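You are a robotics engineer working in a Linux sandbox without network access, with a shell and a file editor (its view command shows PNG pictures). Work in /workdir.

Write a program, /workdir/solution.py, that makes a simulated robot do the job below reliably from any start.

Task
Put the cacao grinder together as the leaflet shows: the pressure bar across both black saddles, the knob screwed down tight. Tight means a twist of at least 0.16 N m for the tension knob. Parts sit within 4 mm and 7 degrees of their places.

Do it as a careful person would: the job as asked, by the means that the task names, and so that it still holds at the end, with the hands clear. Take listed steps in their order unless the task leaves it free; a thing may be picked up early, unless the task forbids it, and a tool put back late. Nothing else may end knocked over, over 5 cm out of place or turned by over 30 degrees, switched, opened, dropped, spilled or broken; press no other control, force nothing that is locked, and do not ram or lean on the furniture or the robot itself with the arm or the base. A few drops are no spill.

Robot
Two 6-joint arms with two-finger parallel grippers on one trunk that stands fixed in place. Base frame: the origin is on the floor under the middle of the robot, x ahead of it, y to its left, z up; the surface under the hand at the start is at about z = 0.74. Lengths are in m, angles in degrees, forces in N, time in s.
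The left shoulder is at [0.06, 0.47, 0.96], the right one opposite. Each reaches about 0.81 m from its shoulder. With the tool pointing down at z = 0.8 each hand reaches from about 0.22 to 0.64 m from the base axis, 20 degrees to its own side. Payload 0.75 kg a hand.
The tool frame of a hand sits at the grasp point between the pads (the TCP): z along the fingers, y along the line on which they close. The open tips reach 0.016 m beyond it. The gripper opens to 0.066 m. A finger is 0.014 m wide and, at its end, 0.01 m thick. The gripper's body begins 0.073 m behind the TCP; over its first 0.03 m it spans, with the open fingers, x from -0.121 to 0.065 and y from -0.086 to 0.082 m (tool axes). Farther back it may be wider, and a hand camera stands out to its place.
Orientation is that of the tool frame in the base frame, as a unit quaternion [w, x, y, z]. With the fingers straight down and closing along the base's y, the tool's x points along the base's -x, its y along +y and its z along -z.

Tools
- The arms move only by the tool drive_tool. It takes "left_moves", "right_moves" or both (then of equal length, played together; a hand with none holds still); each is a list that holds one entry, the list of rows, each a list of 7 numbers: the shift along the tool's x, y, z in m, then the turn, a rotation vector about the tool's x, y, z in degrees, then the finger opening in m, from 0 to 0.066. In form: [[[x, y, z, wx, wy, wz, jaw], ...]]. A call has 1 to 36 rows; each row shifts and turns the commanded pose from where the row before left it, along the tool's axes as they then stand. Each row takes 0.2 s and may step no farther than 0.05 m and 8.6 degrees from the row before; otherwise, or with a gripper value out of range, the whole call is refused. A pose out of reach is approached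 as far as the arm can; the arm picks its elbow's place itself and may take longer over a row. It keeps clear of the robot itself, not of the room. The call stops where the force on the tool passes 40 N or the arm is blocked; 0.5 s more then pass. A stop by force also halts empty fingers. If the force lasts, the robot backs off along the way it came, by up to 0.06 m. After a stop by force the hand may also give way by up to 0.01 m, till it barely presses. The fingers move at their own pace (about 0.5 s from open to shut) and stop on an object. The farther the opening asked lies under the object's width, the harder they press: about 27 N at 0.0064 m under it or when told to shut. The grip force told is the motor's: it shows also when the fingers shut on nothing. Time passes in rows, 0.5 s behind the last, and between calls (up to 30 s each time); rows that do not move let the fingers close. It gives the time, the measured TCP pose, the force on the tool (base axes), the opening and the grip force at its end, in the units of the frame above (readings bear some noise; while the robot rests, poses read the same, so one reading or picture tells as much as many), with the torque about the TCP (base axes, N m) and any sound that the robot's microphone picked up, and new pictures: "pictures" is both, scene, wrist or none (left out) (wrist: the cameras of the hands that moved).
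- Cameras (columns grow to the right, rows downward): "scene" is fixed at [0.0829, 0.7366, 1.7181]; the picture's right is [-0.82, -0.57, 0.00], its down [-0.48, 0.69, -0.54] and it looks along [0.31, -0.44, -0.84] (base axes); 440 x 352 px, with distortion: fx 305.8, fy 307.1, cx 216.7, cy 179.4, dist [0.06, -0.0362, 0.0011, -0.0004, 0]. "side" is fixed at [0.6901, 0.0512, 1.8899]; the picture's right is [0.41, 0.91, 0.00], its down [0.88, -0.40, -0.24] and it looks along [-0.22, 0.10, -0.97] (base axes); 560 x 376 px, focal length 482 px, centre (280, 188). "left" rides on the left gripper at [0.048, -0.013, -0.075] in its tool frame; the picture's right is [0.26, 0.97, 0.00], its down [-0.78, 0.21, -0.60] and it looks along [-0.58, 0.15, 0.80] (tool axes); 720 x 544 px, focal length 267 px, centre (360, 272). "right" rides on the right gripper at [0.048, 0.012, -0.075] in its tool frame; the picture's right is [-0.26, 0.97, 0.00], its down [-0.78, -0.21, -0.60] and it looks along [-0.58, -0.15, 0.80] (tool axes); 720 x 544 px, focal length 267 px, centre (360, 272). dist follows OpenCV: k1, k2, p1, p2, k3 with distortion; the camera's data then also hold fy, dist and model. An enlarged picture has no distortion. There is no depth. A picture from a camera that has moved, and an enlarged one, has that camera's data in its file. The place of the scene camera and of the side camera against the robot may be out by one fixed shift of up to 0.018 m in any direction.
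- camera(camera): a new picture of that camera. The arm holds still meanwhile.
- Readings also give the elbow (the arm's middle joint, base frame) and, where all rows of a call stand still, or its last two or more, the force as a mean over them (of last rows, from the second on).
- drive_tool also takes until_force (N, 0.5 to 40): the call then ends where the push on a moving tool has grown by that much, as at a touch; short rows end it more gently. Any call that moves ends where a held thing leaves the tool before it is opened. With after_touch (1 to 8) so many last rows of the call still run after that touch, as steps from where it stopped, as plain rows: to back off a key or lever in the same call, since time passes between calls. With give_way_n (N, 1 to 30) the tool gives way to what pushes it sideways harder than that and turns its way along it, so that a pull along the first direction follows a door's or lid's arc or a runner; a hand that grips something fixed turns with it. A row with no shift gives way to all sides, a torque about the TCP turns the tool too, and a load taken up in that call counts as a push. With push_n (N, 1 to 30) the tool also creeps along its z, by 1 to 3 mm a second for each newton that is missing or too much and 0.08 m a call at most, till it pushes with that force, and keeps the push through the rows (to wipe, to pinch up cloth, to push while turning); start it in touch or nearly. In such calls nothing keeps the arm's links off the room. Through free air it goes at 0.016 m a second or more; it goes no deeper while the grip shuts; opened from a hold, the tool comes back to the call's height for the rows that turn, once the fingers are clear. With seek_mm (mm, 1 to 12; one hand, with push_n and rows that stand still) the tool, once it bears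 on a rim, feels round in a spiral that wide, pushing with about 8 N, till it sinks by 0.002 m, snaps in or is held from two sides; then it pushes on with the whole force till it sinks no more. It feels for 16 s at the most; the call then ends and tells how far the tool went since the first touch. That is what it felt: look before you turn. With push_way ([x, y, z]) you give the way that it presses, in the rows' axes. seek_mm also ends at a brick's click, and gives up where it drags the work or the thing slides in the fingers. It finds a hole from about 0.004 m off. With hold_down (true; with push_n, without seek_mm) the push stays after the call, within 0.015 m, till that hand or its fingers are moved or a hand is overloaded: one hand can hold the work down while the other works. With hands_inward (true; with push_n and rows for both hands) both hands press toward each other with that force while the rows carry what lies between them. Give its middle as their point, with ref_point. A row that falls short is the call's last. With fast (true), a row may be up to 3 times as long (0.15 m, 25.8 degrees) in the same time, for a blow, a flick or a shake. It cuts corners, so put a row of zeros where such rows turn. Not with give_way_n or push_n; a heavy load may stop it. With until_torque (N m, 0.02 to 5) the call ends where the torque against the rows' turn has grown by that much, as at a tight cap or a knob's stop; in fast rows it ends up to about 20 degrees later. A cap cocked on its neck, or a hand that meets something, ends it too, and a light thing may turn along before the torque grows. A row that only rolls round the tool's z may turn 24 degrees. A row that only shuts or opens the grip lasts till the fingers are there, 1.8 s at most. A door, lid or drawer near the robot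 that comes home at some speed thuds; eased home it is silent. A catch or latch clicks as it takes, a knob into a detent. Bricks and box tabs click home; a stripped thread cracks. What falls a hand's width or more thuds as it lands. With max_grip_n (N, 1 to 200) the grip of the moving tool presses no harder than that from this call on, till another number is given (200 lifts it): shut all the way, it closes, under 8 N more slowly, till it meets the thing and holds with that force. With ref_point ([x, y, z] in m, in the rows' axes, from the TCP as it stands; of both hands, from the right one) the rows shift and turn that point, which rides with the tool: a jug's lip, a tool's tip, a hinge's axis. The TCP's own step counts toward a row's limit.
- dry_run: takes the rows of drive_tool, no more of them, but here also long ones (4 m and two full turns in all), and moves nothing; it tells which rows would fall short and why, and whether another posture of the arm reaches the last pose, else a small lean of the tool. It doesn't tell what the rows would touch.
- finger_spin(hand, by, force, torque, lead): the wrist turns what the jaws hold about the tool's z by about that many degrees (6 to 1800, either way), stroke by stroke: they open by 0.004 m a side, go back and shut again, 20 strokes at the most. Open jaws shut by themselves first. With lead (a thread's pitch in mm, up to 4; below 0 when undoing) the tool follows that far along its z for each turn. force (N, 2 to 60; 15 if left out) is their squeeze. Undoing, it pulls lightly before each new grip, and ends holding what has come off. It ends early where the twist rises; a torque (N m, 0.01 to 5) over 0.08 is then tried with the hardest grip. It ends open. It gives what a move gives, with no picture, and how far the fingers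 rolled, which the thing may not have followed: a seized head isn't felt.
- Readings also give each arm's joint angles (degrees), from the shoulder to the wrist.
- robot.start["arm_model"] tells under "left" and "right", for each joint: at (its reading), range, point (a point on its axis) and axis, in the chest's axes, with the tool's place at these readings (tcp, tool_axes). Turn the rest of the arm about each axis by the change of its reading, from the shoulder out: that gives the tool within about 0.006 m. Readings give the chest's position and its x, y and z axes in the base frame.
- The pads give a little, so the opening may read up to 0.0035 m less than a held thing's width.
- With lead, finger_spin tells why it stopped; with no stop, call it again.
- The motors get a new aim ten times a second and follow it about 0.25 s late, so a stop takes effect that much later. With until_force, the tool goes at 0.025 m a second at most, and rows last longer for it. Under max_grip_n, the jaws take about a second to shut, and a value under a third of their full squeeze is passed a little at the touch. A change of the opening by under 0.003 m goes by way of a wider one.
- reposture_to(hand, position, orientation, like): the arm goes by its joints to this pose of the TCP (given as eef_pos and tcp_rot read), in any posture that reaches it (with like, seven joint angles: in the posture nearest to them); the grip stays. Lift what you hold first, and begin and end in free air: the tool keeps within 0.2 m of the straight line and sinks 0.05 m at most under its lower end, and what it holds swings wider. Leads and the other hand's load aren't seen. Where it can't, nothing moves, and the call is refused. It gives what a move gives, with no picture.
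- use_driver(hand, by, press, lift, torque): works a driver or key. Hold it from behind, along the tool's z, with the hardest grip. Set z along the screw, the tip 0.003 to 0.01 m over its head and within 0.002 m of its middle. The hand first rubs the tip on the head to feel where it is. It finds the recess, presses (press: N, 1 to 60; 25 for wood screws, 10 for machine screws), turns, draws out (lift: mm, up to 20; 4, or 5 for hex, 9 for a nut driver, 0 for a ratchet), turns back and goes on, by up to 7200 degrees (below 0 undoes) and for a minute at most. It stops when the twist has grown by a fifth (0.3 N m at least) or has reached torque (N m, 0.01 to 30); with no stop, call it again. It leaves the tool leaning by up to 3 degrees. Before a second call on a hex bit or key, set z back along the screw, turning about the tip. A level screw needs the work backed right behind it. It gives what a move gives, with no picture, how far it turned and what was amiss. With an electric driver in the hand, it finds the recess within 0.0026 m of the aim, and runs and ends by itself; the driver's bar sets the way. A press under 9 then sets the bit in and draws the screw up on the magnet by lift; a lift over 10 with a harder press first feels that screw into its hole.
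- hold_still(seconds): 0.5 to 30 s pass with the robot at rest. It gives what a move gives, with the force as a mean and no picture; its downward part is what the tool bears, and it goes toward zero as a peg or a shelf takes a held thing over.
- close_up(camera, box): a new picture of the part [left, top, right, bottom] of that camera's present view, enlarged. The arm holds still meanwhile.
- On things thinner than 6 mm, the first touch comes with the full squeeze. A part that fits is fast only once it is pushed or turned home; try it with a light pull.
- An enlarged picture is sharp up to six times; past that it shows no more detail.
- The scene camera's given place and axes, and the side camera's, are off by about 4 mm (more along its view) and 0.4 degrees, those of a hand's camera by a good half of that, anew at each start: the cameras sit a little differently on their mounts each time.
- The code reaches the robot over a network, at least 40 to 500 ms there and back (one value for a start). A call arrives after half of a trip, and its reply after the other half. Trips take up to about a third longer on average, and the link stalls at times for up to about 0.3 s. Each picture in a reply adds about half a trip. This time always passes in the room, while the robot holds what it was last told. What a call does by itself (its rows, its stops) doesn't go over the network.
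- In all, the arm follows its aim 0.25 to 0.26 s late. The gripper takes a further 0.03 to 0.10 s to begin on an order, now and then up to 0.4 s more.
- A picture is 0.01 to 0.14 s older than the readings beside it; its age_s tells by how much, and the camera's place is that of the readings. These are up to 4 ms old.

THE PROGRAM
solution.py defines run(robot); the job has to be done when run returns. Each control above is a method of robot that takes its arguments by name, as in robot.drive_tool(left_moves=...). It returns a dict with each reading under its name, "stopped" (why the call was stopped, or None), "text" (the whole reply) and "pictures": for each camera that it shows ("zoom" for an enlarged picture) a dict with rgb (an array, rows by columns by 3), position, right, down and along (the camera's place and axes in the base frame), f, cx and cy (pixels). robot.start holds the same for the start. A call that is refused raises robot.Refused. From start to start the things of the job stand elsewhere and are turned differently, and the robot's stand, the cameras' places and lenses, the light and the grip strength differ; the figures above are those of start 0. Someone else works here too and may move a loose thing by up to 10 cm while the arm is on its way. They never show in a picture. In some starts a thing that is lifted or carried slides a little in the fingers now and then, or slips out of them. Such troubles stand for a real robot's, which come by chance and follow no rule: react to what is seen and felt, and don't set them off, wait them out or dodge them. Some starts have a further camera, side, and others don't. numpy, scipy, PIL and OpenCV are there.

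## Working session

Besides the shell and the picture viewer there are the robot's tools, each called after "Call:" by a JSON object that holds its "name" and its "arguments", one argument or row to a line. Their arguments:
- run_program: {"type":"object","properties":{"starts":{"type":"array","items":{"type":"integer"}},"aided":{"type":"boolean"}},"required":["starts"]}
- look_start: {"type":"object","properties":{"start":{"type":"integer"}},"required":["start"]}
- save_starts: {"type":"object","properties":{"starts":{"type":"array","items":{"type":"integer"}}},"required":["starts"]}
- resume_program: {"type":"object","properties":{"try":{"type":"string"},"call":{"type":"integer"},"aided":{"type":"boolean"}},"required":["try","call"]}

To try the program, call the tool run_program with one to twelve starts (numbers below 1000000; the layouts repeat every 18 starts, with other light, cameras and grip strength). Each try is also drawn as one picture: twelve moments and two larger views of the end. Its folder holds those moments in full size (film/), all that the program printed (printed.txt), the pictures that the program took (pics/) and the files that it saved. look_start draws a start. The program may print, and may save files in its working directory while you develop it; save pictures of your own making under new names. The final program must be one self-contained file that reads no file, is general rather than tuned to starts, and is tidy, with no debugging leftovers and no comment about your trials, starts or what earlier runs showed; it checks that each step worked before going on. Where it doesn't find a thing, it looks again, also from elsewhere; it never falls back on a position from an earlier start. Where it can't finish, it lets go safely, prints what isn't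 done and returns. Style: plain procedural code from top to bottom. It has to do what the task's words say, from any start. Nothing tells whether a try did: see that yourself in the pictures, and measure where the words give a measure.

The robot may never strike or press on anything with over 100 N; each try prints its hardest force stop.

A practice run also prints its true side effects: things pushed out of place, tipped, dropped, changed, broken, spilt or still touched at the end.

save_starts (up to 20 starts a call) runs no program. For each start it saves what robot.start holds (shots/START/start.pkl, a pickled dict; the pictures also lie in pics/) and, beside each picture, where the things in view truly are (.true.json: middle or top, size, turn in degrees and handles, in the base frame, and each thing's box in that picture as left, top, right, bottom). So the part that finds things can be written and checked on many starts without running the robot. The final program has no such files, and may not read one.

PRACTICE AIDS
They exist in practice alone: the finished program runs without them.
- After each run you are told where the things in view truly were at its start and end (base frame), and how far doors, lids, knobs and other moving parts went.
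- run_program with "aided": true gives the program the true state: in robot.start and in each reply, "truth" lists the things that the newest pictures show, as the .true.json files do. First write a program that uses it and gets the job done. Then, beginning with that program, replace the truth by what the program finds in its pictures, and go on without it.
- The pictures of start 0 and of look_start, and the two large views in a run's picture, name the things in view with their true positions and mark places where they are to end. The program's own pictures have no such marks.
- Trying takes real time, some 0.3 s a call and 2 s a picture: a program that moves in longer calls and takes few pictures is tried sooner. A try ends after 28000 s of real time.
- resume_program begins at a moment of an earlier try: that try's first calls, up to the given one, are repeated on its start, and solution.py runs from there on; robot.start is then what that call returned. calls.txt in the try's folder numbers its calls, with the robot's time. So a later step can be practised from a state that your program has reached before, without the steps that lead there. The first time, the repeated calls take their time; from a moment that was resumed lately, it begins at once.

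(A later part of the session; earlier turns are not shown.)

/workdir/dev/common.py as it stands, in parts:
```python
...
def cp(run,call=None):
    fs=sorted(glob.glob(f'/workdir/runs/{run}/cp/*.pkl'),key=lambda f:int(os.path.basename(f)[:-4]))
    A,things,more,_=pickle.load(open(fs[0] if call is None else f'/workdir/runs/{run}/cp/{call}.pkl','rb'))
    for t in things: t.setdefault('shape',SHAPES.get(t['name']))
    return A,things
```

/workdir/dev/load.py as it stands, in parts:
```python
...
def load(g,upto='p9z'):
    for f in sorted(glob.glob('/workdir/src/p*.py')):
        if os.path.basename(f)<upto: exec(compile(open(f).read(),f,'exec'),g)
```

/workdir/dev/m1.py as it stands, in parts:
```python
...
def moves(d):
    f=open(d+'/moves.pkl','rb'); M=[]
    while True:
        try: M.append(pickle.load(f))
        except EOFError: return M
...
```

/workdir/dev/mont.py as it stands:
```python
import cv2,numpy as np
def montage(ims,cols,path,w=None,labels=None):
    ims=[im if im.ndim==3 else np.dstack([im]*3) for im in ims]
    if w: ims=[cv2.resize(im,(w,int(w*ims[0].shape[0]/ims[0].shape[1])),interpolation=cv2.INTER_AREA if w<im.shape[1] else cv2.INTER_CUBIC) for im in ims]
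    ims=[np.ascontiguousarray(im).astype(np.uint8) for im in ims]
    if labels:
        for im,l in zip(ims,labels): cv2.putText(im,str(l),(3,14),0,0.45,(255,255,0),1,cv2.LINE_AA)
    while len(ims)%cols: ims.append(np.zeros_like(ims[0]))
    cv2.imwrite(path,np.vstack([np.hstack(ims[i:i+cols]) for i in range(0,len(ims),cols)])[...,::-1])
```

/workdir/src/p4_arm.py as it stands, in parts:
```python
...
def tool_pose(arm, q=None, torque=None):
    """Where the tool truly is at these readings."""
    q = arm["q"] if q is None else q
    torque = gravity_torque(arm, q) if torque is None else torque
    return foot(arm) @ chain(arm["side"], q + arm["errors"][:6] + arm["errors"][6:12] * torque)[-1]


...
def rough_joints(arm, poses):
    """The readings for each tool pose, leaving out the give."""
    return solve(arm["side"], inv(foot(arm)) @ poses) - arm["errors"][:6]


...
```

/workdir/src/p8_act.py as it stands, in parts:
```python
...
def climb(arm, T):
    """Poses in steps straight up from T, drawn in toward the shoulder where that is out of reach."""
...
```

```bash
cd /workdir; sed -n '/PLAN drum/,/PLAN ring/p' runs/053_start113/log.txt | cut -c1-170 | head -150
```

```text
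[266 455] PLAN drum left 5.7 final tilt -30 -30 w 32 from [544. 450. 790.] to [425. 218. 868.] cpu 174
[268 471]   travel left True [-0.4  0.6 -2. ] [-0.   0.2  0. ] q [ -0.  19. 110.  21.  28. -34.]
[270 472]   crept [-0.4 -0.1 -0.5]
[270 472]   lying drum [ 0.9 -0.9 -0. ] [ 0.  -0.  -0.7] vs flat [ 0.  0. -0.] [ 0. -0. -0.] 0.72
[271 474]    vert z 824.2 [-0.3  0.1 -0.3] F [2.2, 0.9, 4.7] w 41.0 lag [-0.1 -0.2  0.2  1.1 -0.2 -1.3]
[271 474]   settle [-0.3  0.1 -0.3] -> [-0.3  0.1 -0.3] [0.2 0.1 0.3] 0
[272 476]    vert z 809.7 [-2.8  1.2 -0.9] F [-3.5, 0.2, 4.8] w 41.0 lag [ 0.1 -0.1  0.   1.8 -0.6 -1.9]
[276 480]   settle [-2.8  1.2  0.6] -> [ 0.4  0.2 -0.3] [ 0.2 -0.4 -0.1] 4
[278 483]   jaw 0  [(32.0, 6.6), (31.9, 32.3)]
[278 483]  pick None
[282 496]   refit drum [0.  0.4 1.1] [ 0.4 -0.4 -0. ] 0.84
[282 496]   hold change (tool axes) [-0.4 -0.3 -1. ] [0.1 0.6 0. ] True
[282 496]  over None
[283 498]    vert z 1025.0 [-0.   0.   8.4] F [1.5, 0.2, -8.0] w 31.9 lag [-0.1 -1.9  0.3  0.9 -0.3 -0.4]
[284 499]    vert z 1020.0 [-0.8 -0.1  0.4] F [9.1, -4.5, -6.0] w 31.9 lag [-0.1 -2.2 -0.5  0.9  0.3 -0.4]
[284 499]   settle [-0.7 -0.2  0.4] -> [-0.7 -0.2  0.4] [-0.1 -0.2 -0. ] 0
[285 501]    vert z 1011.4 [ 0.2 -0.4  5.3] F [4.5, -1.7, -7.4] w 31.9 lag [-0.1 -2.2  0.1  0.9 -0.1 -0.4]
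[286 502]    vert z 1007.7 [ 0.2 -0.3  1.5] F [2.2, -0.6, -6.2] w 31.9 lag [-0.1 -1.3  0.1  0.8 -0.1 -0.3]
[287 504]    vert z 1000.3 [ 0.2 -0.4  0.7] F [1.6, -0.5, -5.3] w 31.9 lag [-0.1 -1.3  0.1  0.8 -0.  -0.4]
[288 505]    vert z 992.0 [-0.1 -0.2 -0.2] F [1.1, -0.6, -5.5] w 31.9 lag [-0.1 -1.2 -0.1  0.8  0.2 -0.2]
[289 506]    vert z 982.8 [-0.5  0.2 -0.3] F [1.9, -0.3, -6.5] w 31.9 lag [-0.  -1.1 -0.4  0.8  0.4 -0.1]
[290 507]    vert z 973.5 [-0.4 -0.   0.5] F [1.5, -0.3, -5.9] w 31.9 lag [-0.1 -1.  -0.4  1.   0.4 -0.2]
[291 508]    vert z 965.0 [-0.7  0.3 -0.4] F [1.9, -0.4, -6.0] w 31.9 lag [-0.  -1.2 -0.3  0.9  0.1 -0.3]
[292 509]    vert z 955.6 [-1.   0.4 -0.3] F [1.6, -0.2, -5.2] w 31.9 lag [-0.  -0.9 -0.8  0.9  0.5 -0.2]
[293 510]    vert z 946.3 [-0.3  0.4  1.3] F [-1.3, 1.3, -4.1] w 31.9 lag [-0.  -1.  -0.3  1.  -0.2 -0.6]
[294 511]    vert z 938.6 [-0.2  0.5  0. ] F [-2.0, 1.5, -3.6] w 31.9 lag [-0.  -1.2 -0.1  1.  -0.4 -0.5]
[295 512]    vert z 929.7 [-0.4  0.4  0.3] F [-2.5, 1.4, -4.1] w 31.9 lag [-0.  -1.2 -0.1  1.  -0.4 -0.4]
[296 514]    vert z 920.9 [-0.   1.4 -0.5] F [-3.2, 2.1, -4.9] w 31.9 lag [ 0.1 -1.3 -0.1  1.  -0.6 -0.3]
[297 515]    vert z 911.5 [-0.3  0.8 -1.3] F [-3.9, 4.8, -1.6] w 31.9 lag [-0.1 -1.5  0.2  1.2 -0.9 -0.6]
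[298 516]    vert z 901.1 [-0.3  1.1  0.7] F [-4.4, 4.8, -2.8] w 31.9 lag [-0.1 -1.2 -0.1  1.2 -0.7 -0.8]
[299 517]    vert z 892.8 [-0.5  1.2  1.1] F [-3.9, 3.7, -1.6] w 31.3 lag [-0.1 -1.1 -0.   1.2 -0.9 -0.6]
[300 518]    vert z 885.0 [-0.8  1.  -0.9] F [-5.0, 3.4, -2.4] w 31.3 lag [-0.1 -1.1 -0.3  1.2 -0.7 -0.4]
[300 518]   lower [-0.7  1.1 -0.9  0.2 -0.1 -0. ] F [-5.0, 3.4, -2.4]
[300 518]  home 1.3
[301 520]   jaw 58.5 58.3 0.0
[302 522] STOPPED drive_tool stopped in row 6 (left hand): the force on the tool passed its limit at 40 N (the readings are from after the stop); the commanded pose is no
[303 523]    vert z 1023.2 [  23.1  -23.3 -129.4] F [1.3, -0.1, -0.8] w 62.6 lag [-0.1 -1.3 -0.2  0.2  0.  -0.2]
[304 524]   jaw 66.0 65.7 0.1
[306 526]   refit drum [-2.4  3.1 -0. ] [1.4 0.5 0. ] 0.45
[308 531]   travel left True [-0.8  0.9 -0.6] [-0.1  0.3  0.1] q [  45.    5.   79.  -11.   89. -134.]
[312 534]   look_at [425. 218. 864.] 112 2
[312 534]   refit drum [-5.7  8.6  0.5] [ 0.9 -1.7 -0.2] 0.77
[312 534]  is_seated False
[312 534] DONE drum   [407, 222, 864, 0, 137.0]
[312 534] PLAN drum left 1.7 final tilt -31 -31 w 32 from [420. 227. 865.] to [424. 218. 868.] cpu 190
[314 552]   travel left True [ 0.4 -1.1  2.3] [-0.1  0.   0. ] q [ 36.  -5. 104.  -3.  53.   3.]
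[316 554]   lying drum [-1.  -0.2 -0.2] [-1.2  1.4 -0.2] vs flat [0. 0. 0.] [-0.  0.  0.] 0.72
[317 557]    vert z 898.7 [-0.   1.   0.5] F [2.1, -0.8, 5.7] w 40.6 lag [ 0.2 -0.   0.3 -0.1 -0.8  0.2]
[317 557]   settle [-0.   1.   0.5] -> [-0.   1.   0.5] [ 0.1  0.3 -0. ] 0
[318 558]    vert z 884.2 [-0.3  1.1 -1.6] F [1.3, -1.6, 5.0] w 40.6 lag [ 0.1 -0.2  0.3 -0.  -0.7  0.2]
[319 560]   settle [-0.3  1.1 -0.1] -> [ 0.5 -0.3  0. ] [-0.3  0.   0.1] 1
[321 562]   jaw 0  [(31.7, 3.9), (31.5, 32.6)]
[321 562]  pick None
[325 573]   refit drum [ 0.2 -0.5  0.7] [ 0.7  1.  -0.1] 0.84
[325 573]   hold change (tool axes) [-0.8 -0.3 -0.3] [0.  1.3 0. ] True
[325 573]  over None
[326 575]    vert z 1025.6 [ 2.3 -0.6  1.9] F [0.2, 0.7, -4.1] w 31.5 lag [-0.1 -1.  -0.6  0.  -0.7 -0. ]
[327 576]    vert z 1020.6 [1.1 0.7 1.4] F [0.9, 0.0, -4.0] w 31.5 lag [-0.  -0.8 -0.7  0.1 -0.7 -0.1]
[333 583]   settle [ 0.1 -0.   1.5] -> [ 0.1 -0.1  1.7] [ 0.4  0.4 -1.2] 6
[334 584]    vert z 1013.3 [ 1.6 -0.4  1.2] F [-0.2, 0.4, -3.3] w 31.5 lag [-0.  -0.9 -0.5 -0.2 -0.6  0.1]
[335 586]    vert z 1005.6 [ 3.9 -2.   8.1] F [3.0, -2.3, 6.1] w 31.4 lag [-0.2 -0.5  0.   0.3 -0.2 -0.3]
[335 586]   lower [  3.6  -3.2 128.1  -1.6   0.4  -0. ] F [3.0, -2.3, 6.1]
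[336 588]    vert z 1018.6 [1.2 0.1 1.3] F [2.6, -0.2, -19.0] w 31.4 lag [-0.1 -3.4 -1.6  0.1 -0.2 -0.3]
[342 594]   settle [ 0.3 -0.9  3.3] -> [-0.9 -1.6  1.5] [ 0.3  1.1 -0.8] 6
[343 596]    vert z 1009.2 [ 2.3 -0.3  3.6] F [-0.1, 0.7, 1.2] w 31.4 lag [-0.1 -0.7 -0.3  0.5 -0.7 -0.3]
[344 597]    vert z 1003.8 [2.8 0.7 8. ] F [-2.8, 3.6, 12.3] w 31.4 lag [ 0.  -0.1 -0.   0.3 -0.8 -0. ]
[344 597]   lower [  2.3  -0.3 126.3  -1.3   0.7  -0. ] F [-2.8, 3.6, 12.3]
[345 601] STOPPED drive_tool stopped in row 2 (left hand): it sank and bears again, or is held from two sides; the commanded pose is now the measured one
[346 602]   order moved [-0.2  0.5 -0.9]
[346 602]   felt [-3.8  3.7 95.  -1.5  1.1 -0. ] w 31.4
[347 604]    vert z 971.6 [-1.9  4.2  1. ] F [-13.3, 10.2, 2.6] w 31.4 lag [ 0.1 -0.3 -0.9  0.3 -1.6 -0.1]
[348 605]    vert z 963.7 [-1.6  4.1 -3. ] F [-15.0, 10.9, -0.6] w 30.7 lag [ 0.2 -0.6 -0.8  0.4 -2.3 -0.2]
[349 606]    vert z 951.9 [-1.2  3.6 -0.7] F [-16.5, 13.7, 6.2] w 31.2 lag [ 0.1 -0.4 -0.7  0.5 -2.7 -0.4]
[350 607]    vert z 942.3 [ 4.7 -0.4  8.4] F [-9.6, 7.8, 9.0] w 31.2 lag [ 0.1  0.2 -0.3  0.5 -1.6 -0.4]
[350 607]   lower [ 4.2 -1.6 65.2 -1.7  0.6 -0. ] F [-9.6, 7.8, 9.0]
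[351 612] STOPPED drive_tool stopped in row 2 (left hand): it sank and bears again, or is held from two sides; the commanded pose is now the measured one
[352 613]   felt [ 5.5 -0.6 59.  -2.2  0.1 -0.1] w 31.1
[353 615]    vert z 935.6 [ 1.2  1.5 -1.7] F [-2.8, 2.3, -7.8] w 31.1 lag [ 0.  -1.  -0.8  0.4 -0.4 -0.3]
[354 616]    vert z 925.0 [2.2 1.2 2. ] F [1.3, -0.3, -4.6] w 31.1 lag [ 0.1 -0.9 -0.3  0.3 -1.1  0.1]
[355 618]    vert z 918.1 [ 1.8  1.8 -0.5] F [1.5, -0.6, -4.2] w 31.1 lag [ 0.1 -1.  -0.4  0.8 -0.9 -0.4]
[356 619]    vert z 908.6 [1.6 1.9 0.2] F [1.8, 0.5, -4.7] w 31.1 lag [ 0.3 -0.9 -0.4  0.1 -1.1  0.4]
[357 620]    vert z 899.9 [1.9 2.  0.5] F [0.6, 0.6, -4.1] w 31.1 lag [ 0.3 -0.9 -0.4 -0.2 -1.1  0.2]
[358 621]    vert z 891.5 [ 1.7  2.2 -0.3] F [1.6, 1.0, -3.6] w 31.1 lag [ 0.3 -0.9 -0.4 -0.4 -0.9  0.5]
[359 622]    vert z 885.6 [ 2.   2.3 -0.9] F [2.3, 1.2, -4.4] w 31.1 lag [ 0.2 -0.9 -0.5 -0.1 -0.8  0.2]
[359 622]   lower [ 0.8  1.6 -0.8 -1.   1.7 -0. ] F [2.3, 1.2, -4.4]
[359 622]  home 1.8
[360 624]   jaw 58.5 58.2 0.2
[361 627]    vert z 1044.9 [ 0.8  0.1 -0.6] F [0.5, -1.3, -5.9] w 58.2 lag [ 0.1 -2.1 -0.7 -0.1  0.2  0.1]
[362 629]   jaw 66.0 66.1 0.1
[364 631]   refit drum [-1.4  4.3 -1.9] [2.4 3.3 0.2] 0.59
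[364 631]  is_seated False
[364 631] DONE drum   [408, 221, 864, 0, 133.0]
[364 631] PLAN drum left 2.2 final tilt 46 46 w 32 from [423. 222. 862.] to [426. 216. 868.] cpu 203
[366 646]   travel left True [-1.   0.8  0.8] [-0.3  0.1  0. ] q [ 55.  16.  84. -46.  92. -79.]
[368 648]   lying drum [-3.2  3.4  0.9] [ 0.5 -4.6 -2.1] vs flat [ 0. -0.  0.] [-0. -0.  0.] 0.59
[368 648]  pick lies otherwise
[368 648] TROUBLE drum lies otherwise  [408, 221, 864, 0, 133.0]
[368 648] PLAN drum left 1.8 final tilt -29 -29 w 32 from [420. 225. 863.] to [423. 216. 868.] cpu 216
[370 666]   travel left True [ 0.2 -0.6 -1. ] [-0.   0.  -0.1] q [ 33.  -3. 103.   6.  55. -22.]
[372 667]   lying drum [-0.3  0.5  0.9] [-3.9  2.9 -1.1] vs flat [ 0.  0. -0.] [-0.  0. -0.] 0.68
[373 670]    vert z 898.6 [-1.1  0.5 -0.2] F [1.6, -1.6, 4.9] w 41.1 lag [-0.   0.1  0.1  0.4 -0.7 -0.3]
[373 670]   settle [-1.1  0.5 -0.2] -> [-1.1  0.5 -0.2] [ 0.1  0.2 -0. ] 0
[374 672]    vert z 884.1 [0.9 0.5 0.1] F [1.6, 0.4, 5.1] w 41.1 lag [-0.1 -0.   0.4  1.4 -0.7 -1.5]
[380 678]   settle [0.9 0.5 1.6] -> [-0.3 -1.2 -1. ] [ 0.2  0.3 -0.2] 6
[382 681]   jaw 0  [(31.6, 6.4), (31.7, 32.4)]
[382 681]  pick None
[386 692]   refit drum [ 0.1 -0.5  0.7] [ 0.7  0.6 -0. ] 0.84
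[386 692]   hold change (tool axes) [-0.8 -0.2 -0.3] [0.1 0.9 0. ] True
[386 692]  over None
[387 694]    vert z 1024.5 [4.4 0.9 0.9] F [0.8, 0.3, -4.3] w 31.6 lag [ 0.1 -1.3 -0.4  0.4 -0.7  0.1]
[388 696]    vert z 1019.5 [1.8 1.5 0.2] F [-0.1, 0.0, -6.2] w 31.6 lag [-0.1 -1.3 -0.5  0.5 -0.7  0.1]
[394 703]   settle [-0.6 -1.5  0.3] -> [ 0.5  0.1 -0.6] [-0.5  0.4 -3.5] 6
[395 705]    vert z 1010.0 [3.7 2.2 3.5] F [0.6, -1.3, -2.5] w 31.6 lag [ 0.1 -1.2 -0.1  0.7 -0.9 -0.2]
[396 706]    vert z 1004.6 [6.3 0.2 7.8] F [8.5, -4.3, 6.2] w 31.4 lag [ 0.1 -0.8  0.2  0.1  0.1 -0.1]
[396 706]   lower [  4.8  -3.7 127.9  -5.    1.9  -0.1] F [8.5, -4.3, 6.2]
[397 709]    vert z 1017.4 [2.4 1.6 0.8] F [3.5, -1.9, -18.4] w 31.3 lag [-0.2 -3.8 -1.2  0.7 -0.3 -0.2]
[403 715]   settle [ 0.1 -1.4  2.9] -> [-0.9 -0.7  0.8] [ 0.3  0.5 -1.7] 6
[404 717]    vert z 1007.3 [1.1 2.4 1.7] F [-0.5, 0.3, -4.3] w 31.3 lag [-0.1 -1.  -0.6  0.7 -0.7  0.1]
[405 718]    vert z 1000.0 [1.4 3.7 1.4] F [-1.0, 1.1, -3.3] w 31.3 lag [ 0.2 -0.8 -0.6  0.5 -1.  -0.2]
[406 719]    vert z 992.6 [1.5 2.8 1.5] F [-3.9, 3.4, -1.2] w 31.3 lag [ 0.1 -0.8 -0.4  0.4 -1.3 -0. ]
[407 720]    vert z 985.2 [0.6 4.1 0. ] F [-2.7, 2.6, -3.4] w 31.3 lag [ 0.2 -0.7 -0.6  0.3 -1.5  0.1]
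[408 722]    vert z 976.4 [0.3 4.6 2.1] F [-12.6, 10.1, 7.3] w 31.3 lag [ 0.  -0.3 -0.5  1.  -2.1 -0.5]
[409 723]    vert z 969.7 [2.  2.1 1.3] F [-10.5, 7.8, 4.3] w 31.3 lag [-0.1 -0.4 -0.6  0.8 -1.5 -0.7]
[410 724]    vert z 962.1 [ 2.   2.2 -2.4] F [-9.0, 6.3, 1.5] w 31.6 lag [-0.  -0.7 -0.7  0.7 -1.3 -0.6]
[411 725]    vert z 950.7 [3.1 0.7 4.6] F [-8.3, 7.0, 7.6] w 31.3 lag [-0.1 -0.2 -0.4  0.5 -1.2 -0.7]
[412 726]    vert z 946.4 [3.5 0.4 8.6] F [-12.7, 9.2, 9.8] w 31.3 lag [-0.1  0.3  0.1  0.7 -1.6 -1.2]
[412 726]   lower [ 1.5 -3.  70.6 -4.4  2.5 -0.1] F [-12.7, 9.2, 9.8]
[413 737] STOPPED drive_tool stopped in row 2 (left hand): it sank and bears again, or is held from two sides; the commanded pose is now the measured one
[414 738]   felt [-0.9 -1.5 15.7 -4.4  2.1 -0.1] w 16.1
[415 740]    vert z 891.2 [1.1 1.8 9.1] F [-11.4, 10.1, 11.2] w 15.8 lag [-0.   0.1 -0.6  0.3 -0.9  0. ]
[415 740]   lower [-0.9 -1.7 15.9 -4.5  2.5 -0.1] F [-11.4, 10.1, 11.2]
[415 740]  NOT HOME 1.9
[416 741]   jaw 58.5 58.2 0.1
[417 743]    vert z 961.4 [-1.1  1.1  0.3] F [0.8, 0.9, -6.7] w 58.2 lag [ 0.  -1.8 -1.  -0.   0.2  0.1]
[418 745]   jaw 66.0 65.9 0.0
[420 750]   order moved [ 0.2 -0.1  1.2]
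[420 750]   travel left True [-0.2  1.3 -2.2] [ 0.   0.3 -0. ] q [ 42.   1.  84. -11.  87. -77.]
[424 753]   crept [ 0.1 -0.3  1.2]
[426 754]   look_at [423. 216. 864.] 112 2
[426 754]   refit drum [-2.8  8.  -1.7] [-3.8  2.2 -0.1] 0.56
[426 754]  is_seated False
[426 754] TROUBLE drum slipped  [407, 220, 864, 0, 139.0]
[426 754] PLAN drum left 1.7 final tilt -31 -31 w 32 from [421. 224. 862.] to [425. 218. 868.] cpu 231
[428 770]   travel left True [ 1.6 -0.5  1.1] [-0.  -0.2  0.1] q [ 35.  -4. 104.  -0.  53.  -1.]
[430 771]   lying drum [-1.1  0.8  0.4] [-0.   0.8  2.4] vs flat [0. 0. 0.] [ 0.  0. -0.] 0.54
[431 774]    vert z 896.9 [ 1.1  0.8 -0.7] F [2.1, -0.7, 4.0] w 41.2 lag [ 0.1 -0.   0.1  0.5 -0.3 -0.6]
[431 774]   settle [ 1.1  0.8 -0.7] -> [ 1.1  0.8 -0.7] [-0.  -0.1  0.3] 0
[432 776]    vert z 882.4 [-0.3 -0.  -2.4] F [2.8, -1.0, 4.2] w 41.2 lag [ 0.  -0.3 -0.   0.  -0.1  0.1]
[438 782]   settle [-0.3 -0.  -0.9] -> [ 0.2 -0.7 -0.5] [-0.2 -0.   0.2] 6
[440 786]   jaw 0  [(31.7, 6.6), (31.6, 32.3)]
```

```bash
cd /workdir; sed -n '164,173p' runs/053_start112/calls.txt | cut -c1-300; sed -n '299,305p' runs/053_start113/calls.txt | cut -c1-300; cat src/p4_arm.py
```

```text
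164 225.1 s drive_tool
165 227.1 s drive_tool
166 228.2 s drive_tool
167 236.2 s drive_tool
168 237.0 s drive_tool
169 237.8 s reposture_to
170 239.4 s drive_tool
171 241.2 s drive_tool
172 242.2 s drive_tool
173 247.5 s drive_tool
299 516.9 s drive_tool
300 518.2 s drive_tool
301 520.5 s drive_tool
302 522.2 s drive_tool
303 523.1 s reposture_to
304 524.1 s drive_tool
305 524.3 s close_up


# ---------------------------------------------------------------- the arms
# An arm's "errors" are what its readings don't tell: six joint offsets, six gives under gravity, and the shift and
# turn of its foot and of its camera's mount. "eye" is the camera's nominal pose in the tool frame.

SHOULDER = np.array([0.06, 0.47, 0.96])
UPPER_ARM, FOREARM, HAND = np.array([0.05958, 0.0, 0.30005]), 0.3, 0.19977
LOWEST = np.array([-170, -100, 20, -170, 10, -172])
HIGHEST = np.array([170, 69, 172, 170, 119, 172])
FRICTION, FRICTION_GROWTH = np.array([0.25, 0.7, 0.45, 0.25, 0.28, 0.36]), np.array([0, 0.06, 0, 0, 0, 0])
SAG, SCATTER = np.array([0, 0.18, 0.1, 0.5, 0.3, 0]), np.array([0.04, 0.1, 0.12, 0.1, 0.12, 0.1])
LOAD_SAG, SHOULDER_LIFT = np.array([0, 0.16, 0.14, 0.5, 0.25, 0.3]), 10.4
MASS_CENTRES = np.array([(0.02, 0, 0.2, 1), (0.1, 0, 0, 1), (0.25, 0, 0, 1), (0.045, 0, 0, 1), (-0.012, 0, -0.11, 1),
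                         (0, 0, 0.02, 1)])
DOWN = np.diag([-1.0, 1.0, -1.0])
OPEN = 0.066
USUAL_ERRORS = np.r_[np.zeros(6), 0, -0.01, 0.1, 0.3, 0, -0.2, np.zeros(12)]
ERROR_SPREADS = np.r_[1, 1, 1, 3, 2, 2, 0.01, 0.06, 0.1, 0.3, 0.3, 0.3, [5 * MM] * 3, 0.007, 0.007, 0.001,
                      [0.4 * MM] * 3, [0.006] * 3]


def chain(side, q):
    """The frames of the six joints, each turning about its own z, y, y, x, y, x; the tool's frame comes last."""
    steps = (frame(rot(z=-side * q[0]), SHOULDER * [1, side, 1]), turn(y=q[1]), frame(rot(y=q[2] - 90), UPPER_ARM),
             turn(x=-side * q[3]), frame(rot(y=q[4]), (FOREARM, 0, 0)), turn(x=-side * q[5]),
             frame(rot(y=90), (HAND, 0, 0)))
    return list(itertools.accumulate(steps, np.matmul))


def joint_axes(side, frames):
    return np.array([T[:3, k] * (1 if k == 1 else -side) for T, k in zip(frames, (2, 1, 1, 0, 1, 0))])


def jacobian(side, q, point):
    """How the point (m) and the tool's turn (degrees) change with each degree of each joint."""
    frames = chain(side, q)[:6]
    axes = joint_axes(side, frames)
    return np.hstack([np.radians(np.cross(axes, point - np.array(frames)[:, :3, 3])), axes]).T


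def gravity_torque(arm, q):
    frames = np.array(chain(arm["side"], q))
    links, masses = np.array([1, 2, 3, 4, 6, 6]), np.array([0.8, 0.32, 0.41, 0.12, 0.62, arm["load"]])
    centres = np.einsum("mij,mj->mi", frames[links, :3], MASS_CENTRES)
    levers = centres[:, None] - frames[:6, :3, 3]
    axes = joint_axes(arm["side"], frames)
    return -9.81 * masses @ ((axes[:, 0] * levers[..., 1] - axes[:, 1] * levers[..., 0]) * (np.arange(6) <= links[:, None]))


def foot(arm):
    return nudge(arm["errors"][12:18], SHOULDER * [1, arm["side"], 1])


def tool_pose(arm, q=None, torque=None):
    """Where the tool truly is at these readings."""
    q = arm["q"] if q is None else q
    torque = gravity_torque(arm, q) if torque is None else torque
    return foot(arm) @ chain(arm["side"], q + arm["errors"][:6] + arm["errors"][6:12] * torque)[-1]


def camera_mount(arm):
    return arm["eye"] @ nudge(arm["errors"][18:], np.zeros(3))


def solve(side, poses):
    """The true joint angles, elbow up, for each tool pose; not a number where it is out of reach."""
    R = poses[..., :3, :3]
    x, y, z = np.moveaxis(poses[..., :3, 3] - HAND * R[..., 2] - SHOULDER * [1, side, 1], -1, 0)
    heading, out, upper = np.arctan2(y, x), np.hypot(x, y), norm(UPPER_ARM)
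    cosine = (upper ** 2 + out ** 2 + z ** 2 - FOREARM ** 2) / (2 * upper * np.hypot(out, z))
    rise = np.arctan2(z, out) + np.arccos(np.where(np.abs(cosine) < 1, cosine, np.nan))
    dip = -np.arctan2(z - upper * np.sin(rise), out - upper * np.cos(rise))
    along = np.stack([np.cos(heading) * np.cos(dip), np.sin(heading) * np.cos(dip), -np.sin(dip)], -1)
    across = np.stack([-np.sin(heading), np.cos(heading), 0 * heading], -1)
    M = np.stack([along, across, np.cross(along, across)], -2) @ R
    shoulder = np.arctan2(UPPER_ARM[2], UPPER_ARM[0]) - rise
    return np.degrees(np.stack([-side * heading, shoulder, dip + np.pi / 2 - shoulder,
                                -side * np.arctan2(M[..., 1, 2], -M[..., 2, 2]), np.arccos(M[..., 0, 2].clip(-1, 1)),
                                -side * np.arctan2(M[..., 0, 1], -M[..., 0, 0])], -1))


def within_limits(q):
    bracket_at_forearm = (np.abs(q[..., 5]) > 120) & (q[..., 4] > 104)
    return ((q > LOWEST) & (q < HIGHEST)).all(-1) & ~bracket_at_forearm


def rough_joints(arm, poses):
    """The readings for each tool pose, leaving out the give."""
    return solve(arm["side"], inv(foot(arm)) @ poses) - arm["errors"][:6]


def joints_for(arm, T):
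    """The readings at which the tool truly is at T, or None."""
    q = rough_joints(arm, T)
    return None if np.isnan(q).any() else q - arm["errors"][6:12] * gravity_torque(arm, q)


def read_pose(arm, reply):
    w, x, y, z = reply[arm["hand"] + "_tcp_rot"]
    return frame(Rotation.from_quat([x, y, z, w]).as_matrix(), reply[arm["hand"] + "_eef_pos"])


def take_readings(arm, reply):
    """Keeps the reply, and its joint angles made finer by its reading of the tool's pose."""
    q, read = np.delete(np.array(reply[arm["hand"] + "_joint angles"], float), 2), read_pose(arm, reply)
    reckoned = chain(arm["side"], q)[-1]
    miss = np.r_[read[:3, 3] - reckoned[:3, 3], rotvec(read @ inv(reckoned))]
    weight = np.repeat([1 / (0.1 * MM), 1 / 0.04], 3)
    slopes = np.vstack([jacobian(arm["side"], q, read[:3, 3]) * weight[:, None], np.eye(6) / 0.035])
    arm["reply"], arm["opening"] = reply, reply[arm["hand"] + "_gripper_width"]
    arm["q"] = q + np.linalg.lstsq(slopes, np.r_[miss * weight, np.zeros(6)], rcond=None)[0]


def make_arm(robot, hand):
    arm = {"robot": robot, "hand": hand, "side": 1 if hand == "left" else -1, "errors": USUAL_ERRORS, "load": 0.0,
           "jaw": OPEN, "held": None, "way": np.zeros(6), "habit": np.zeros((3, 6)),
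           "lens": make_view(robot.start["pictures"][hand])}
    take_readings(arm, robot.start)
    arm["aim"], arm["command"] = arm["q"], chain(arm["side"], arm["q"])[-1]
    arm["eye"] = inv(arm["command"]) @ arm["lens"]["pose"]
    return arm


def send(arm, aims, pace=1.0, rest=0, **options):
    """Runs the motors' aim through these joint angles. Tells whether it got through without a stop."""
    poses, last = [], arm["aim"]
    for aim in aims:
        count = 1
        while True:
            steps = [chain(arm["side"], q)[-1] for q in np.linspace(last, aim, count + 1)]
            longest = max(max(np.array(gap(a, b)) / [0.045, 8.0]) for a, b in zip(steps, steps[1:])) / pace
            if longest <= 1:
                break
            count = max(count + 1, int(count * longest))
        poses, last = poses + steps[1:], aim
    poses += [poses[-1] if poses else arm["command"]] * max(rest, not poses)
    moves = [inv(a) @ b for a, b in zip([arm["command"]] + poses, poses)]
    rows = [[float(x) for x in (*move[:3, 3], *rotvec(move), arm["jaw"])] for move in moves]
    arm["aim"], arm["command"] = last, poses[-1]
    for first in range(0, len(rows), 36):
        take_readings(arm, arm["robot"].drive_tool(**{arm["hand"] + "_moves": [rows[first:first + 36]]}, **options))
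        if arm["reply"]["stopped"]:
            sync(arm, arm["q"])
            return False
    return True


def order(arm, aim):
    """Gives the motors their aim by an absolute order, after which the robot's commanded pose is known exactly."""
    T = chain(arm["side"], aim)[-1]
    x, y, z, w = Rotation.from_matrix(T[:3, :3]).as_quat().tolist()
    try:
        take_readings(arm, arm["robot"].reposture_to(hand=arm["hand"], position=T[:3, 3].tolist(), orientation=[w, x, y, z],
                                                     like=np.insert(aim, 2, 0).tolist()))
        arm["aim"], arm["command"] = aim, T
    except arm["robot"].Refused:
        pass


def sync(arm, q):
    """Goes to these joint angles from a commanded pose that isn't known, as after a stop."""
    arm["aim"], arm["command"], arm["way"] = arm["q"], chain(arm["side"], arm["q"])[-1], np.zeros(6)
    order(arm, q + lead(arm, q, 0))


def lead(arm, q, way):
    """How far the motors' aim must lie from q for each joint to get there, moving this way (0: at rest)."""
    torque = gravity_torque(arm, q)
    sag = SAG * torque + (LOAD_SAG * (torque - gravity_torque({**arm, "load": 0.0}, q)) if arm["load"] > 0.05 else 0)
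    habit = arm["habit"][1] + np.where(way > 0, way * arm["habit"][2], -way * arm["habit"][0])
    return way * (FRICTION + FRICTION_GROWTH * np.abs(torque)) - sag + habit


def overloaded(arm, q):
    """Whether the shoulder can only hold or lower the arm here, but not raise it."""
    return gravity_torque(arm, q)[1] > SHOULDER_LIFT


def learn(arm, before):
    """Improves the lead by how far from their aim the joints have come to rest, or have stayed stuck."""
    surprise = np.clip(arm["aim"] - arm["q"] - lead(arm, arm["q"], arm["way"]), -0.6, 0.6)
    surprise *= ((arm["q"] - before) * arm["way"] > 0.2) | (surprise * arm["way"] > 0)
    arm["habit"] = arm["habit"] + surprise * np.array([0.45 * (arm["way"] < 0), [0.15] * 6, 0.45 * (arm["way"] > 0)])


def follow(arm, path, pace=1.0, rest=0, free=True, **options):
    """Moves the joints through these readings, leading each by its friction."""
    aims, before, last = [], arm["q"], arm["q"]
    for q in path:
        arm["way"] = np.where(np.abs(q - last) > 0.05, np.sign(q - last), 0)
        aims.append(q + lead(arm, q, arm["way"]))
        before, last = last, q
    through = send(arm, aims, pace, rest, **options)
    if through and free:
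        learn(arm, before)
    return through


def offset(arm, T, point):
    """The shift of this point of the tool, and the turn, that would take the tool to T."""
    now = tool_pose(arm)
    return np.r_[carry(T, point) - carry(now, point), rotvec(T @ inv(now))]


def correct(arm, miss, point, tolerance):
    """Makes up for the miss in one go, with the joints that do it most surely; the others stay stuck in their friction."""
    slopes = jacobian(arm["side"], arm["q"], carry(tool_pose(arm), point)) / tolerance[:, None]
    best, heavy = (np.inf, np.zeros(6)), overloaded(arm, arm["q"])
    for used in itertools.product((0, 1), repeat=6):
        step = np.linalg.solve((slopes * used).T @ (slopes * used) + np.eye(6), (slopes * used).T @ (miss / tolerance))
        turning_back = np.sign(step) != arm["way"]
        scatter = used * SCATTER * (1 + 0.7 * turning_back)
        cost = norm(miss / tolerance - slopes @ step) ** 2 + norm(slopes * scatter) ** 2
        if any(used) and not (heavy and step[1] < 0) and cost < best[0]:
            best = cost, step
    step = best[1]
    way = np.sign(step.round(6))
    fresh = arm["q"] + step + lead(arm, arm["q"], way * 0.9)
    aim = np.where((way == arm["way"]) & (way != 0), arm["aim"] + step, fresh)
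    arm["way"] = way
    return send(arm, np.linspace(arm["aim"], aim, 3)[1:])


def push(arm):
    """How hard the hand pushes down; the joints' friction alone accounts for up to about 8 N."""
    return arm["reply"][arm["hand"] + "_wrist_force"][2] + 9.81 * arm["load"]


def settle(arm, T, point, within, height, tries=6, yaw=0.7):
    """Corrects by the readings until this point of the tool is where T puts it, or bears on something.

    Gives the distance left."""
    tolerance = np.array([within, within, height, 1.0, 1.0, yaw]) * 0.5
    for _ in range(tries):
        miss = offset(arm, T, point)
        if norm(miss / tolerance) < 2.2 or miss[2] < 0 and push(arm) > 16 or not correct(arm, miss, point, tolerance):
            break
    return norm(offset(arm, T, point)[:2])
```

View /workdir/runs/053_start112/film.png

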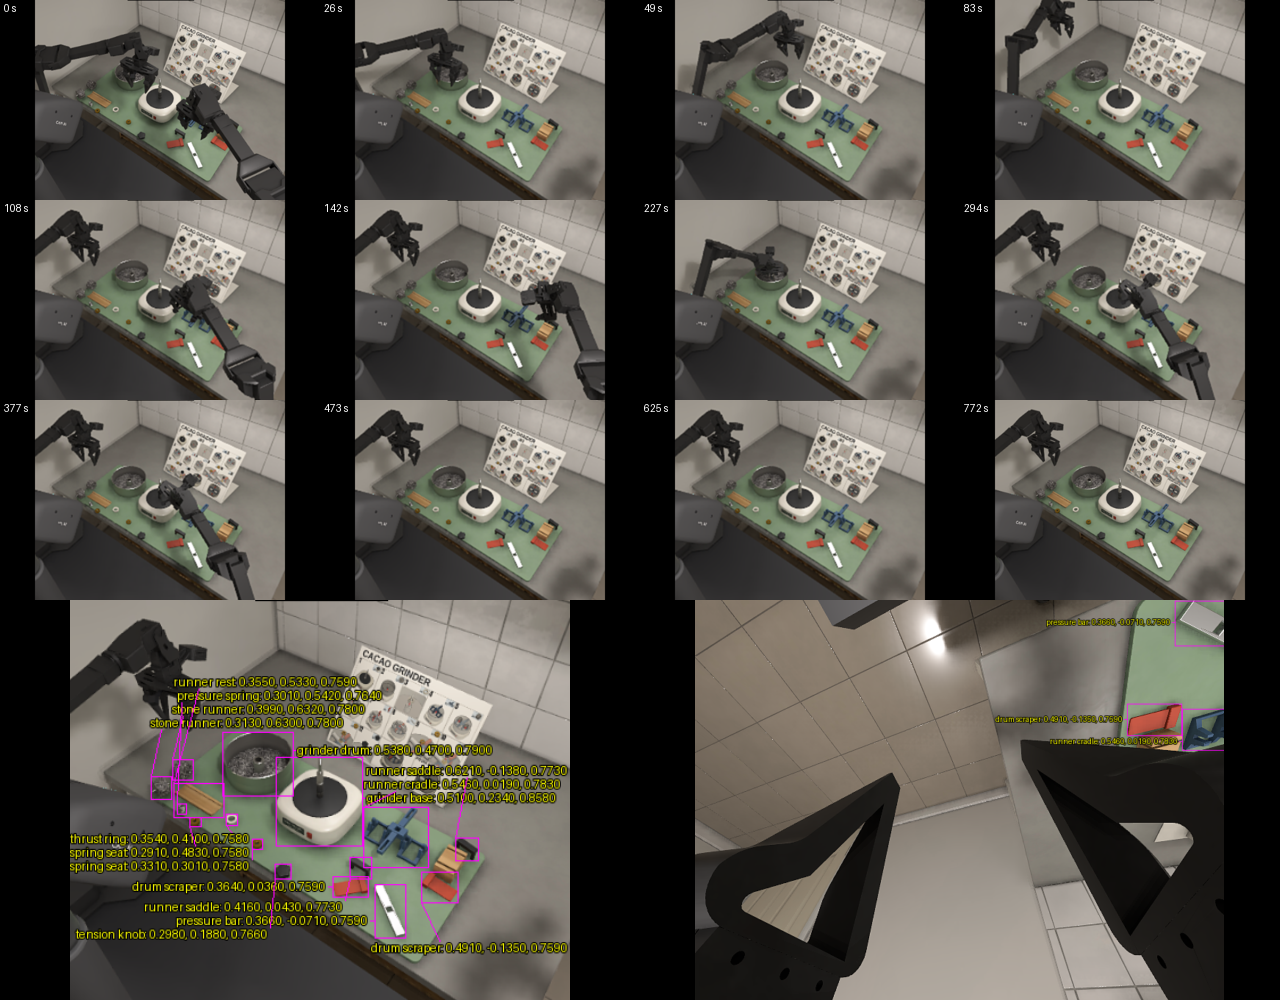

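```bash
cd /workdir; for f in runs/03[0-9]*/log.txt runs/04[0-9]*/log.txt runs/05*/log.txt; do awk -v f=$f '/ PLAN /{p=$0; d=($0 ~ /PLAN drum/); j=""} /jaw 0  \[/{j=$0} /(DONE|TROUBLE) drum/{if(j!="")print substr(f,6,13), substr(p,1,75), "|", j, "|", $0}' $f; done | sed 's/\[[0-9]* [0-9]*\]//g; s/   */ /g; s/PLAN drum left//; s/jaw 0//; s/final//' | cut -c1-170 | sort -t'(' -k3.7 | awk '{print}' | head -90; grep -n "ERR\|left the tool" runs/053_start112/printed.txt | head -3
```

```text
040_start37/l  3.7  tilt -30 -30 w 32 from [550. 467. 790.] |  [(32.0, 6.5), (31.7, 19.3)] | DONE drum seated [419, 195, 864, 0, -26.0]
053_start112/  3.6  tilt -30 -30 w 32 from [590. 487. 790.] |  [(32.0, 4.1), (31.9, 20.1)] | TROUBLE drum slipped [538, 470, 790, 0, 139.0]
038_start19/l  3.3  tilt 45 45 w 32 from [549. 467. 790.] to |  [(32.1, 4.8), (32.0, 20.4)] | DONE drum seated [442, 160, 864, 0, -62.0]
038_start26/l  4.3  tilt 45 45 w 32 from [572. 639. 790.] to |  [(31.5, 5.6), (31.4, 20.8)] | DONE drum seated [516, 321, 864, 0, -65.0]
047_start83/l  2.6  tilt -30 -30 w 32 from [518. 418. 790.] |  [(31.5, 3.9), (31.2, 22.6)] | DONE drum seated [469, 88, 864, 0, -105.0]
047_start81/l  3.7  tilt 45 45 w 32 from [567. 393. 790.] to |  [(32.0, 7.4), (32.1, 24.5)] | DONE drum seated [520, 179, 864, 0, 26.0]
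040_start36/l  3.7  tilt 45 45 w 32 from [577. 575. 790.] to [ |  [(32.2, 5.3), (32.0, 24.9)] | DONE drum seated [525, 322, 864, 0, 110.0]
046_start78/l  2.5  tilt 45 45 w 32 from [530. 530. 790.] to |  [(32.0, 4.7), (31.9, 25.1)] | DONE drum seated [511, 293, 864, 0, -88.0]
050_start104/  6.7  tilt 45 45 w 32 from [610. 575. 790.] to |  [(32.2, 8.0), (31.8, 25.6)] | DONE drum seated [495, 276, 864, 0, 149.0]
039_start33/l  2.8  tilt -30 -30 w 32 from [537. 489. 790.] |  [(31.5, 7.5), (31.4, 26.0)] | DONE drum seated [470, 262, 864, 0, 157.0]
045_start59/l  4.1  tilt 45 45 w 32 from [544. 449. 790.] to |  [(31.8, 6.4), (31.7, 26.5)] | DONE drum seated [435, 201, 864, 0, -62.0]
045_start61/l  4.6  tilt -30 -30 w 32 from [598. 545. 790.] |  [(31.6, 4.8), (31.3, 26.6)] | DONE drum seated [521, 266, 864, 0, -65.0]
039_start31/l  2.1  tilt -30 -30 w 32 from [454. 489. 790.] |  [(31.5, 5.7), (31.5, 27.1)] | DONE drum seated [425, 275, 864, 0, 174.0]
053_start111/  2.1  tilt -30 -30 w 32 from [491. 387. 790.] |  [(31.9, 7.4), (31.8, 28.8)] | DONE drum seated [464, 160, 864, 0, -94.0]
051_start122/  6.1  tilt 45 45 w 32 from [611. 576. 790.] to |  [(32.1, 8.3), (32.0, 28.8)] | DONE drum seated [495, 281, 864, 0, 149.0]
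046_start86/l  6.7  tilt 45 45 w 32 from [610. 576. 790.] to |  [(32.1, 6.7), (31.7, 30.6)] | DONE drum seated [493, 276, 864, 0, 161.0]
039_start34/l  4.2  tilt -30 -30 w 32 from [599. 527. 790.] |  [(31.7, 7.6), (31.6, 30.9)] | DONE drum seated [520, 281, 864, 0, 34.0]
053_start115/  4.3  tilt -30 -30 w 32 from [598. 545. 790.] |  [(31.9, 8.3), (31.8, 31.1)] | DONE drum seated [520, 266, 864, 0, 131.0]
051_start106/  4.1  tilt 45 45 w 32 from [600. 526. 790.] to |  [(31.9, 6.9), (31.8, 31.5)] | DONE drum seated [522, 268, 864, 0, 25.0]
053_start113/  1.7  tilt -30 -30 w 32 from [420. 224. 861.] |  [(32.0, 6.7), (31.4, 31.8)] | DONE drum [409, 220, 864, 0, 136.0]
038_start25/l  4.1  tilt -30 -30 w 32 from [599. 544. 790.] |  [(31.8, 6.8), (31.7, 31.8)] | DONE drum seated [568, 242, 864, 0, -103.0]
051_start107/  3.4  tilt -30 -30 w 32 from [560. 396. 790.] |  [(31.8, 6.6), (31.7, 31.9)] | DONE drum seated [511, 160, 864, 0, -160.0]
047_start80/l  4.3  tilt 45 45 w 32 from [572. 639. 790.] to |  [(31.7, 4.9), (31.6, 31.9)] | DONE drum seated [516, 321, 864, 0, -59.0]
045_start57/l  2.3  tilt 45 45 w 32 from [492. 387. 790.] to |  [(31.8, 6.8), (31.3, 32.0)] | DONE drum seated [464, 160, 864, 0, -91.0]
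048_start89/l  3.6  tilt 45 45 w 32 from [560. 399. 789.] to |  [(31.8, 6.3), (31.7, 32.0)] | DONE drum seated [512, 160, 864, 0, 128.0]
039_start30/l  5.2  tilt 45 45 w 32 from [606. 547. 790.] to |  [(32.7, 6.7), (31.9, 32.0)] | DONE drum seated [512, 306, 864, 0, -102.0]
053_start113/  1.7  tilt -30 -30 w 32 from [421. 221. 860.] |  [(32.0, 7.3), (32.0, 32.1)] | DONE drum seated [410, 218, 864, 0, 160.0]
045_start64/l  3.5  tilt 45 45 w 32 from [559. 410. 790.] to |  [(31.4, 6.3), (31.3, 32.1)] | DONE drum seated [433, 141, 864, 0, -120.0]
040_start50/l  5.3  tilt 45 45 w 32 from [610. 575. 790.] to |  [(32.0, 8.0), (31.9, 32.1)] | DONE drum seated [498, 271, 864, 0, 153.0]
045_start68/l  5.3  tilt 45 45 w 32 from [609. 576. 790.] to |  [(31.8, 6.7), (31.8, 32.1)] | DONE drum seated [499, 273, 864, 0, 135.0]
053_start113/  5.7  tilt -30 -30 w 32 from [544. 450. 790.] |  [(32.0, 6.6), (31.9, 32.3)] | DONE drum [407, 222, 864, 0, 137.0]
053_start113/  1.7  tilt -31 -31 w 32 from [421. 224. 862.] |  [(31.7, 6.6), (31.6, 32.3)] | DONE drum [409, 220, 864, 0, 130.0]
047_start85/l  2.1  tilt -30 -30 w 32 from [454. 488. 790.] |  [(32.1, 6.1), (31.8, 32.3)] | DONE drum seated [423, 269, 864, 0, 171.0]
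048_start89/l  3.7  tilt 45 45 w 32 from [559. 396. 790.] to |  [(31.7, 6.2), (31.4, 32.3)] | TROUBLE drum slipped [558, 398, 790, 0, -176.0]
046_start75/l  2.3  tilt -30 -30 w 32 from [491. 387. 790.] |  [(32.0, 6.8), (31.4, 32.4)] | DONE drum seated [434, 153, 864, 0, -87.0]
040_start32/l  5.1  tilt 45 45 w 32 from [609. 576. 790.] to |  [(31.7, 6.7), (31.7, 32.4)] | DONE drum seated [497, 271, 864, 0, 141.0]
053_start114/  2.7  tilt 45 45 w 32 from [530. 530. 790.] to |  [(31.7, 8.4), (31.4, 32.4)] | DONE drum seated [512, 293, 864, 0, -85.0]
051_start108/  3.7  tilt 45 45 w 32 from [577. 573. 790.] to |  [(32.5, 3.6), (31.9, 32.4)] | DONE drum seated [525, 322, 864, 0, 117.0]
053_start113/  1.8  tilt -29 -29 w 32 from [420. 225. 863.] |  [(31.6, 6.4), (31.7, 32.4)] | TROUBLE drum slipped [407, 220, 864, 0, 139.0]
047_start84/l  4.6  tilt 45 45 w 32 from [606. 546. 790.] to |  [(31.6, 6.1), (31.8, 32.5)] | DONE drum seated [512, 306, 864, 0, -105.0]
048_start72/l  3.7  tilt 45 45 w 32 from [577. 574. 790.] to |  [(32.1, 6.0), (32.0, 32.5)] | DONE drum seated [525, 322, 864, 0, 112.0]
053_start113/  1.7  tilt -31 -31 w 32 from [420. 227. 865.] |  [(31.7, 3.9), (31.5, 32.6)] | DONE drum [408, 221, 864, 0, 133.0]
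040_start46/l  3.6  tilt 45 45 w 32 from [558. 411. 790.] to |  [(31.9, 6.9), (31.8, 32.7)] | DONE drum seated [425, 145, 864, 0, -115.0]
038_start28/l  3.4  tilt -30 -30 w 32 from [514. 351. 789.] |  [(32.1, 6.5), (32.0, 32.7)] | DONE drum seated [455, 136, 864, 0, 161.0]
048_start88/l  4.4  tilt -30 -30 w 32 from [600. 527. 790.] |  [(31.5, 8.0), (31.8, 32.7)] | DONE drum seated [526, 283, 864, 0, -112.0]
051_start105/  2.9  tilt -30 -30 w 32 from [537. 489. 790.] |  [(31.5, 7.2), (31.4, 32.8)] | DONE drum seated [469, 260, 864, 0, 11.0]
038_start29/l  2.9  tilt 45 45 w 32 from [519. 419. 790.] to |  [(31.8, 8.0), (31.7, 32.8)] | DONE drum seated [469, 88, 864, 0, -103.0]
046_start74/l  3.7  tilt 45 45 w 32 from [585. 451. 790.] to |  [(31.8, 6.2), (31.8, 32.8)] | DONE drum seated [516, 214, 864, 0, 24.0]
053_start113/  1.8  tilt -29 -29 w 32 from [424. 222. 864.] |  [(31.8, 6.2), (31.7, 32.9)] | DONE drum [409, 219, 864, 0, 149.0]
048_start73/l  3.0  tilt 45 45 w 32 from [550. 467. 790.] to |  [(31.8, 4.5), (31.7, 32.9)] | DONE drum seated [434, 160, 864, 0, -47.0]
046_start76/l  3.6  tilt -30 -30 w 32 from [590. 489. 790.] |  [(32.0, 6.7), (31.9, 32.9)] | DONE drum seated [511, 234, 864, 0, -8.0]
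039_start43/l  4.3  tilt -30 -30 w 32 from [599. 544. 790.] |  [(31.8, 4.9), (31.9, 32.9)] | DONE drum seated [519, 264, 864, 0, 140.0]
053_start113/  1.7  tilt -30 -30 w 32 from [421. 224. 864.] |  [(31.2, 8.0), (31.2, 33.0)] | DONE drum [410, 220, 864, 0, 135.0]
048_start87/l  2.9  tilt -30 -30 w 32 from [538. 489. 790.] |  [(31.7, 6.1), (31.6, 33.0)] | DONE drum seated [471, 261, 864, 0, 13.0]
```

```bash
cd /workdir/dev; cat > t29.py <<'E'
from common import *
A,things=cp('053_start113')
arm=A[0]; f=open('/workdir/runs/053_start113/moves.pkl','rb'); M=[]
try:
    while 1: M.append(pickle.load(f))
except EOFError: pass
m=[m for m in M if m['call']<=300][-1]; print(m['call'],m['q'])
T=tool_pose(arm,m['q'])
for P in climb(arm,T): print((P[:3,3]*1000).round(),rough_joints(arm,P).round())
E
python t29.py; sed -n 4,18p harness.py; grep -n "climb(\|taken from" ../src/*.py | cut -c1-170
```

```text
300 [  24.472   34.819   78.223   24.034   89.118 -128.408]
[427. 219. 885.] [  24.   35.   79.   24.   89. -128.]
[427. 219. 905.] [  24.   33.   77.   24.   92. -127.]
[427. 219. 925.] [  24.   32.   75.   24.   95. -126.]
[427. 219. 945.] [  24.   31.   73.   24.   97. -125.]
[427. 219. 965.] [  24.   30.   71.   24.  100. -123.]
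[427. 219. 985.] [  24.   29.   68.   24.  103. -122.]
[ 408.  233. 1005.] [  24.   23.   74.   24.  104. -122.]
[ 376.  254. 1025.] [  23.   15.   82.   24.  104. -123.]
LOG=open('log.txt','w'); CALLS=[0]; NOW=[0.0]; PIC=[0]; LAST={}
def log(*a): print(f'[{CALLS[0]} {NOW[0]:.0f}]',*a,file=LOG,flush=True)
class Proxy:
    def __init__(s,r): s._r=r; s.start=r.start; s.Refused=r.Refused
    def __getattr__(s,n):
        f=getattr(s._r,n)
        def g(**k):
            CALLS[0]+=1; r=f(**k); NOW[0]=r.get('t',NOW[0])
            if r.get('truth'): LAST['truth']=r['truth']
            if r.get('stopped'): log('STOPPED',n,r['stopped'])
            t=r.get('text','')
            for line in t.split('\n'):
                if 'sound' in line or 'heard' in line or 'microphone' in line: log('SOUND',line)
            return r
        return g
../src/p8_act.py:14:def climb(arm, T):
../src/p8_act.py:49:    ends = [climb(arm, tool_pose(arm)), climb(arm, T)]
../src/p8_act.py:278:    hover = climb(arm, thing["pose"] @ plan["grip"])[:int(max(HOVER, lift + 0.02) / 0.02 + 1.5)][-1]
../src/p8_act.py:316:    arm["taken from"], arm["unladen habit"] = thing["pose"], arm["habit"]
../src/p8_act.py:476:    move_vertically(arm, climb(arm, tool_pose(arm))[:int(height / 0.02 + 1.9)][-1])
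../src/p8_act.py:483:    room, target = make_room(things, [thing]), arm["taken from"]
../src/p8_act.py:530:    seen = locate(arm, thing, things) if travel(arm, things, climb(arm, tool)[:4][-1]) else None
../src/p8_act.py:541:    move_vertically(arm, climb(arm, tool_pose(arm))[:4][-1])
```

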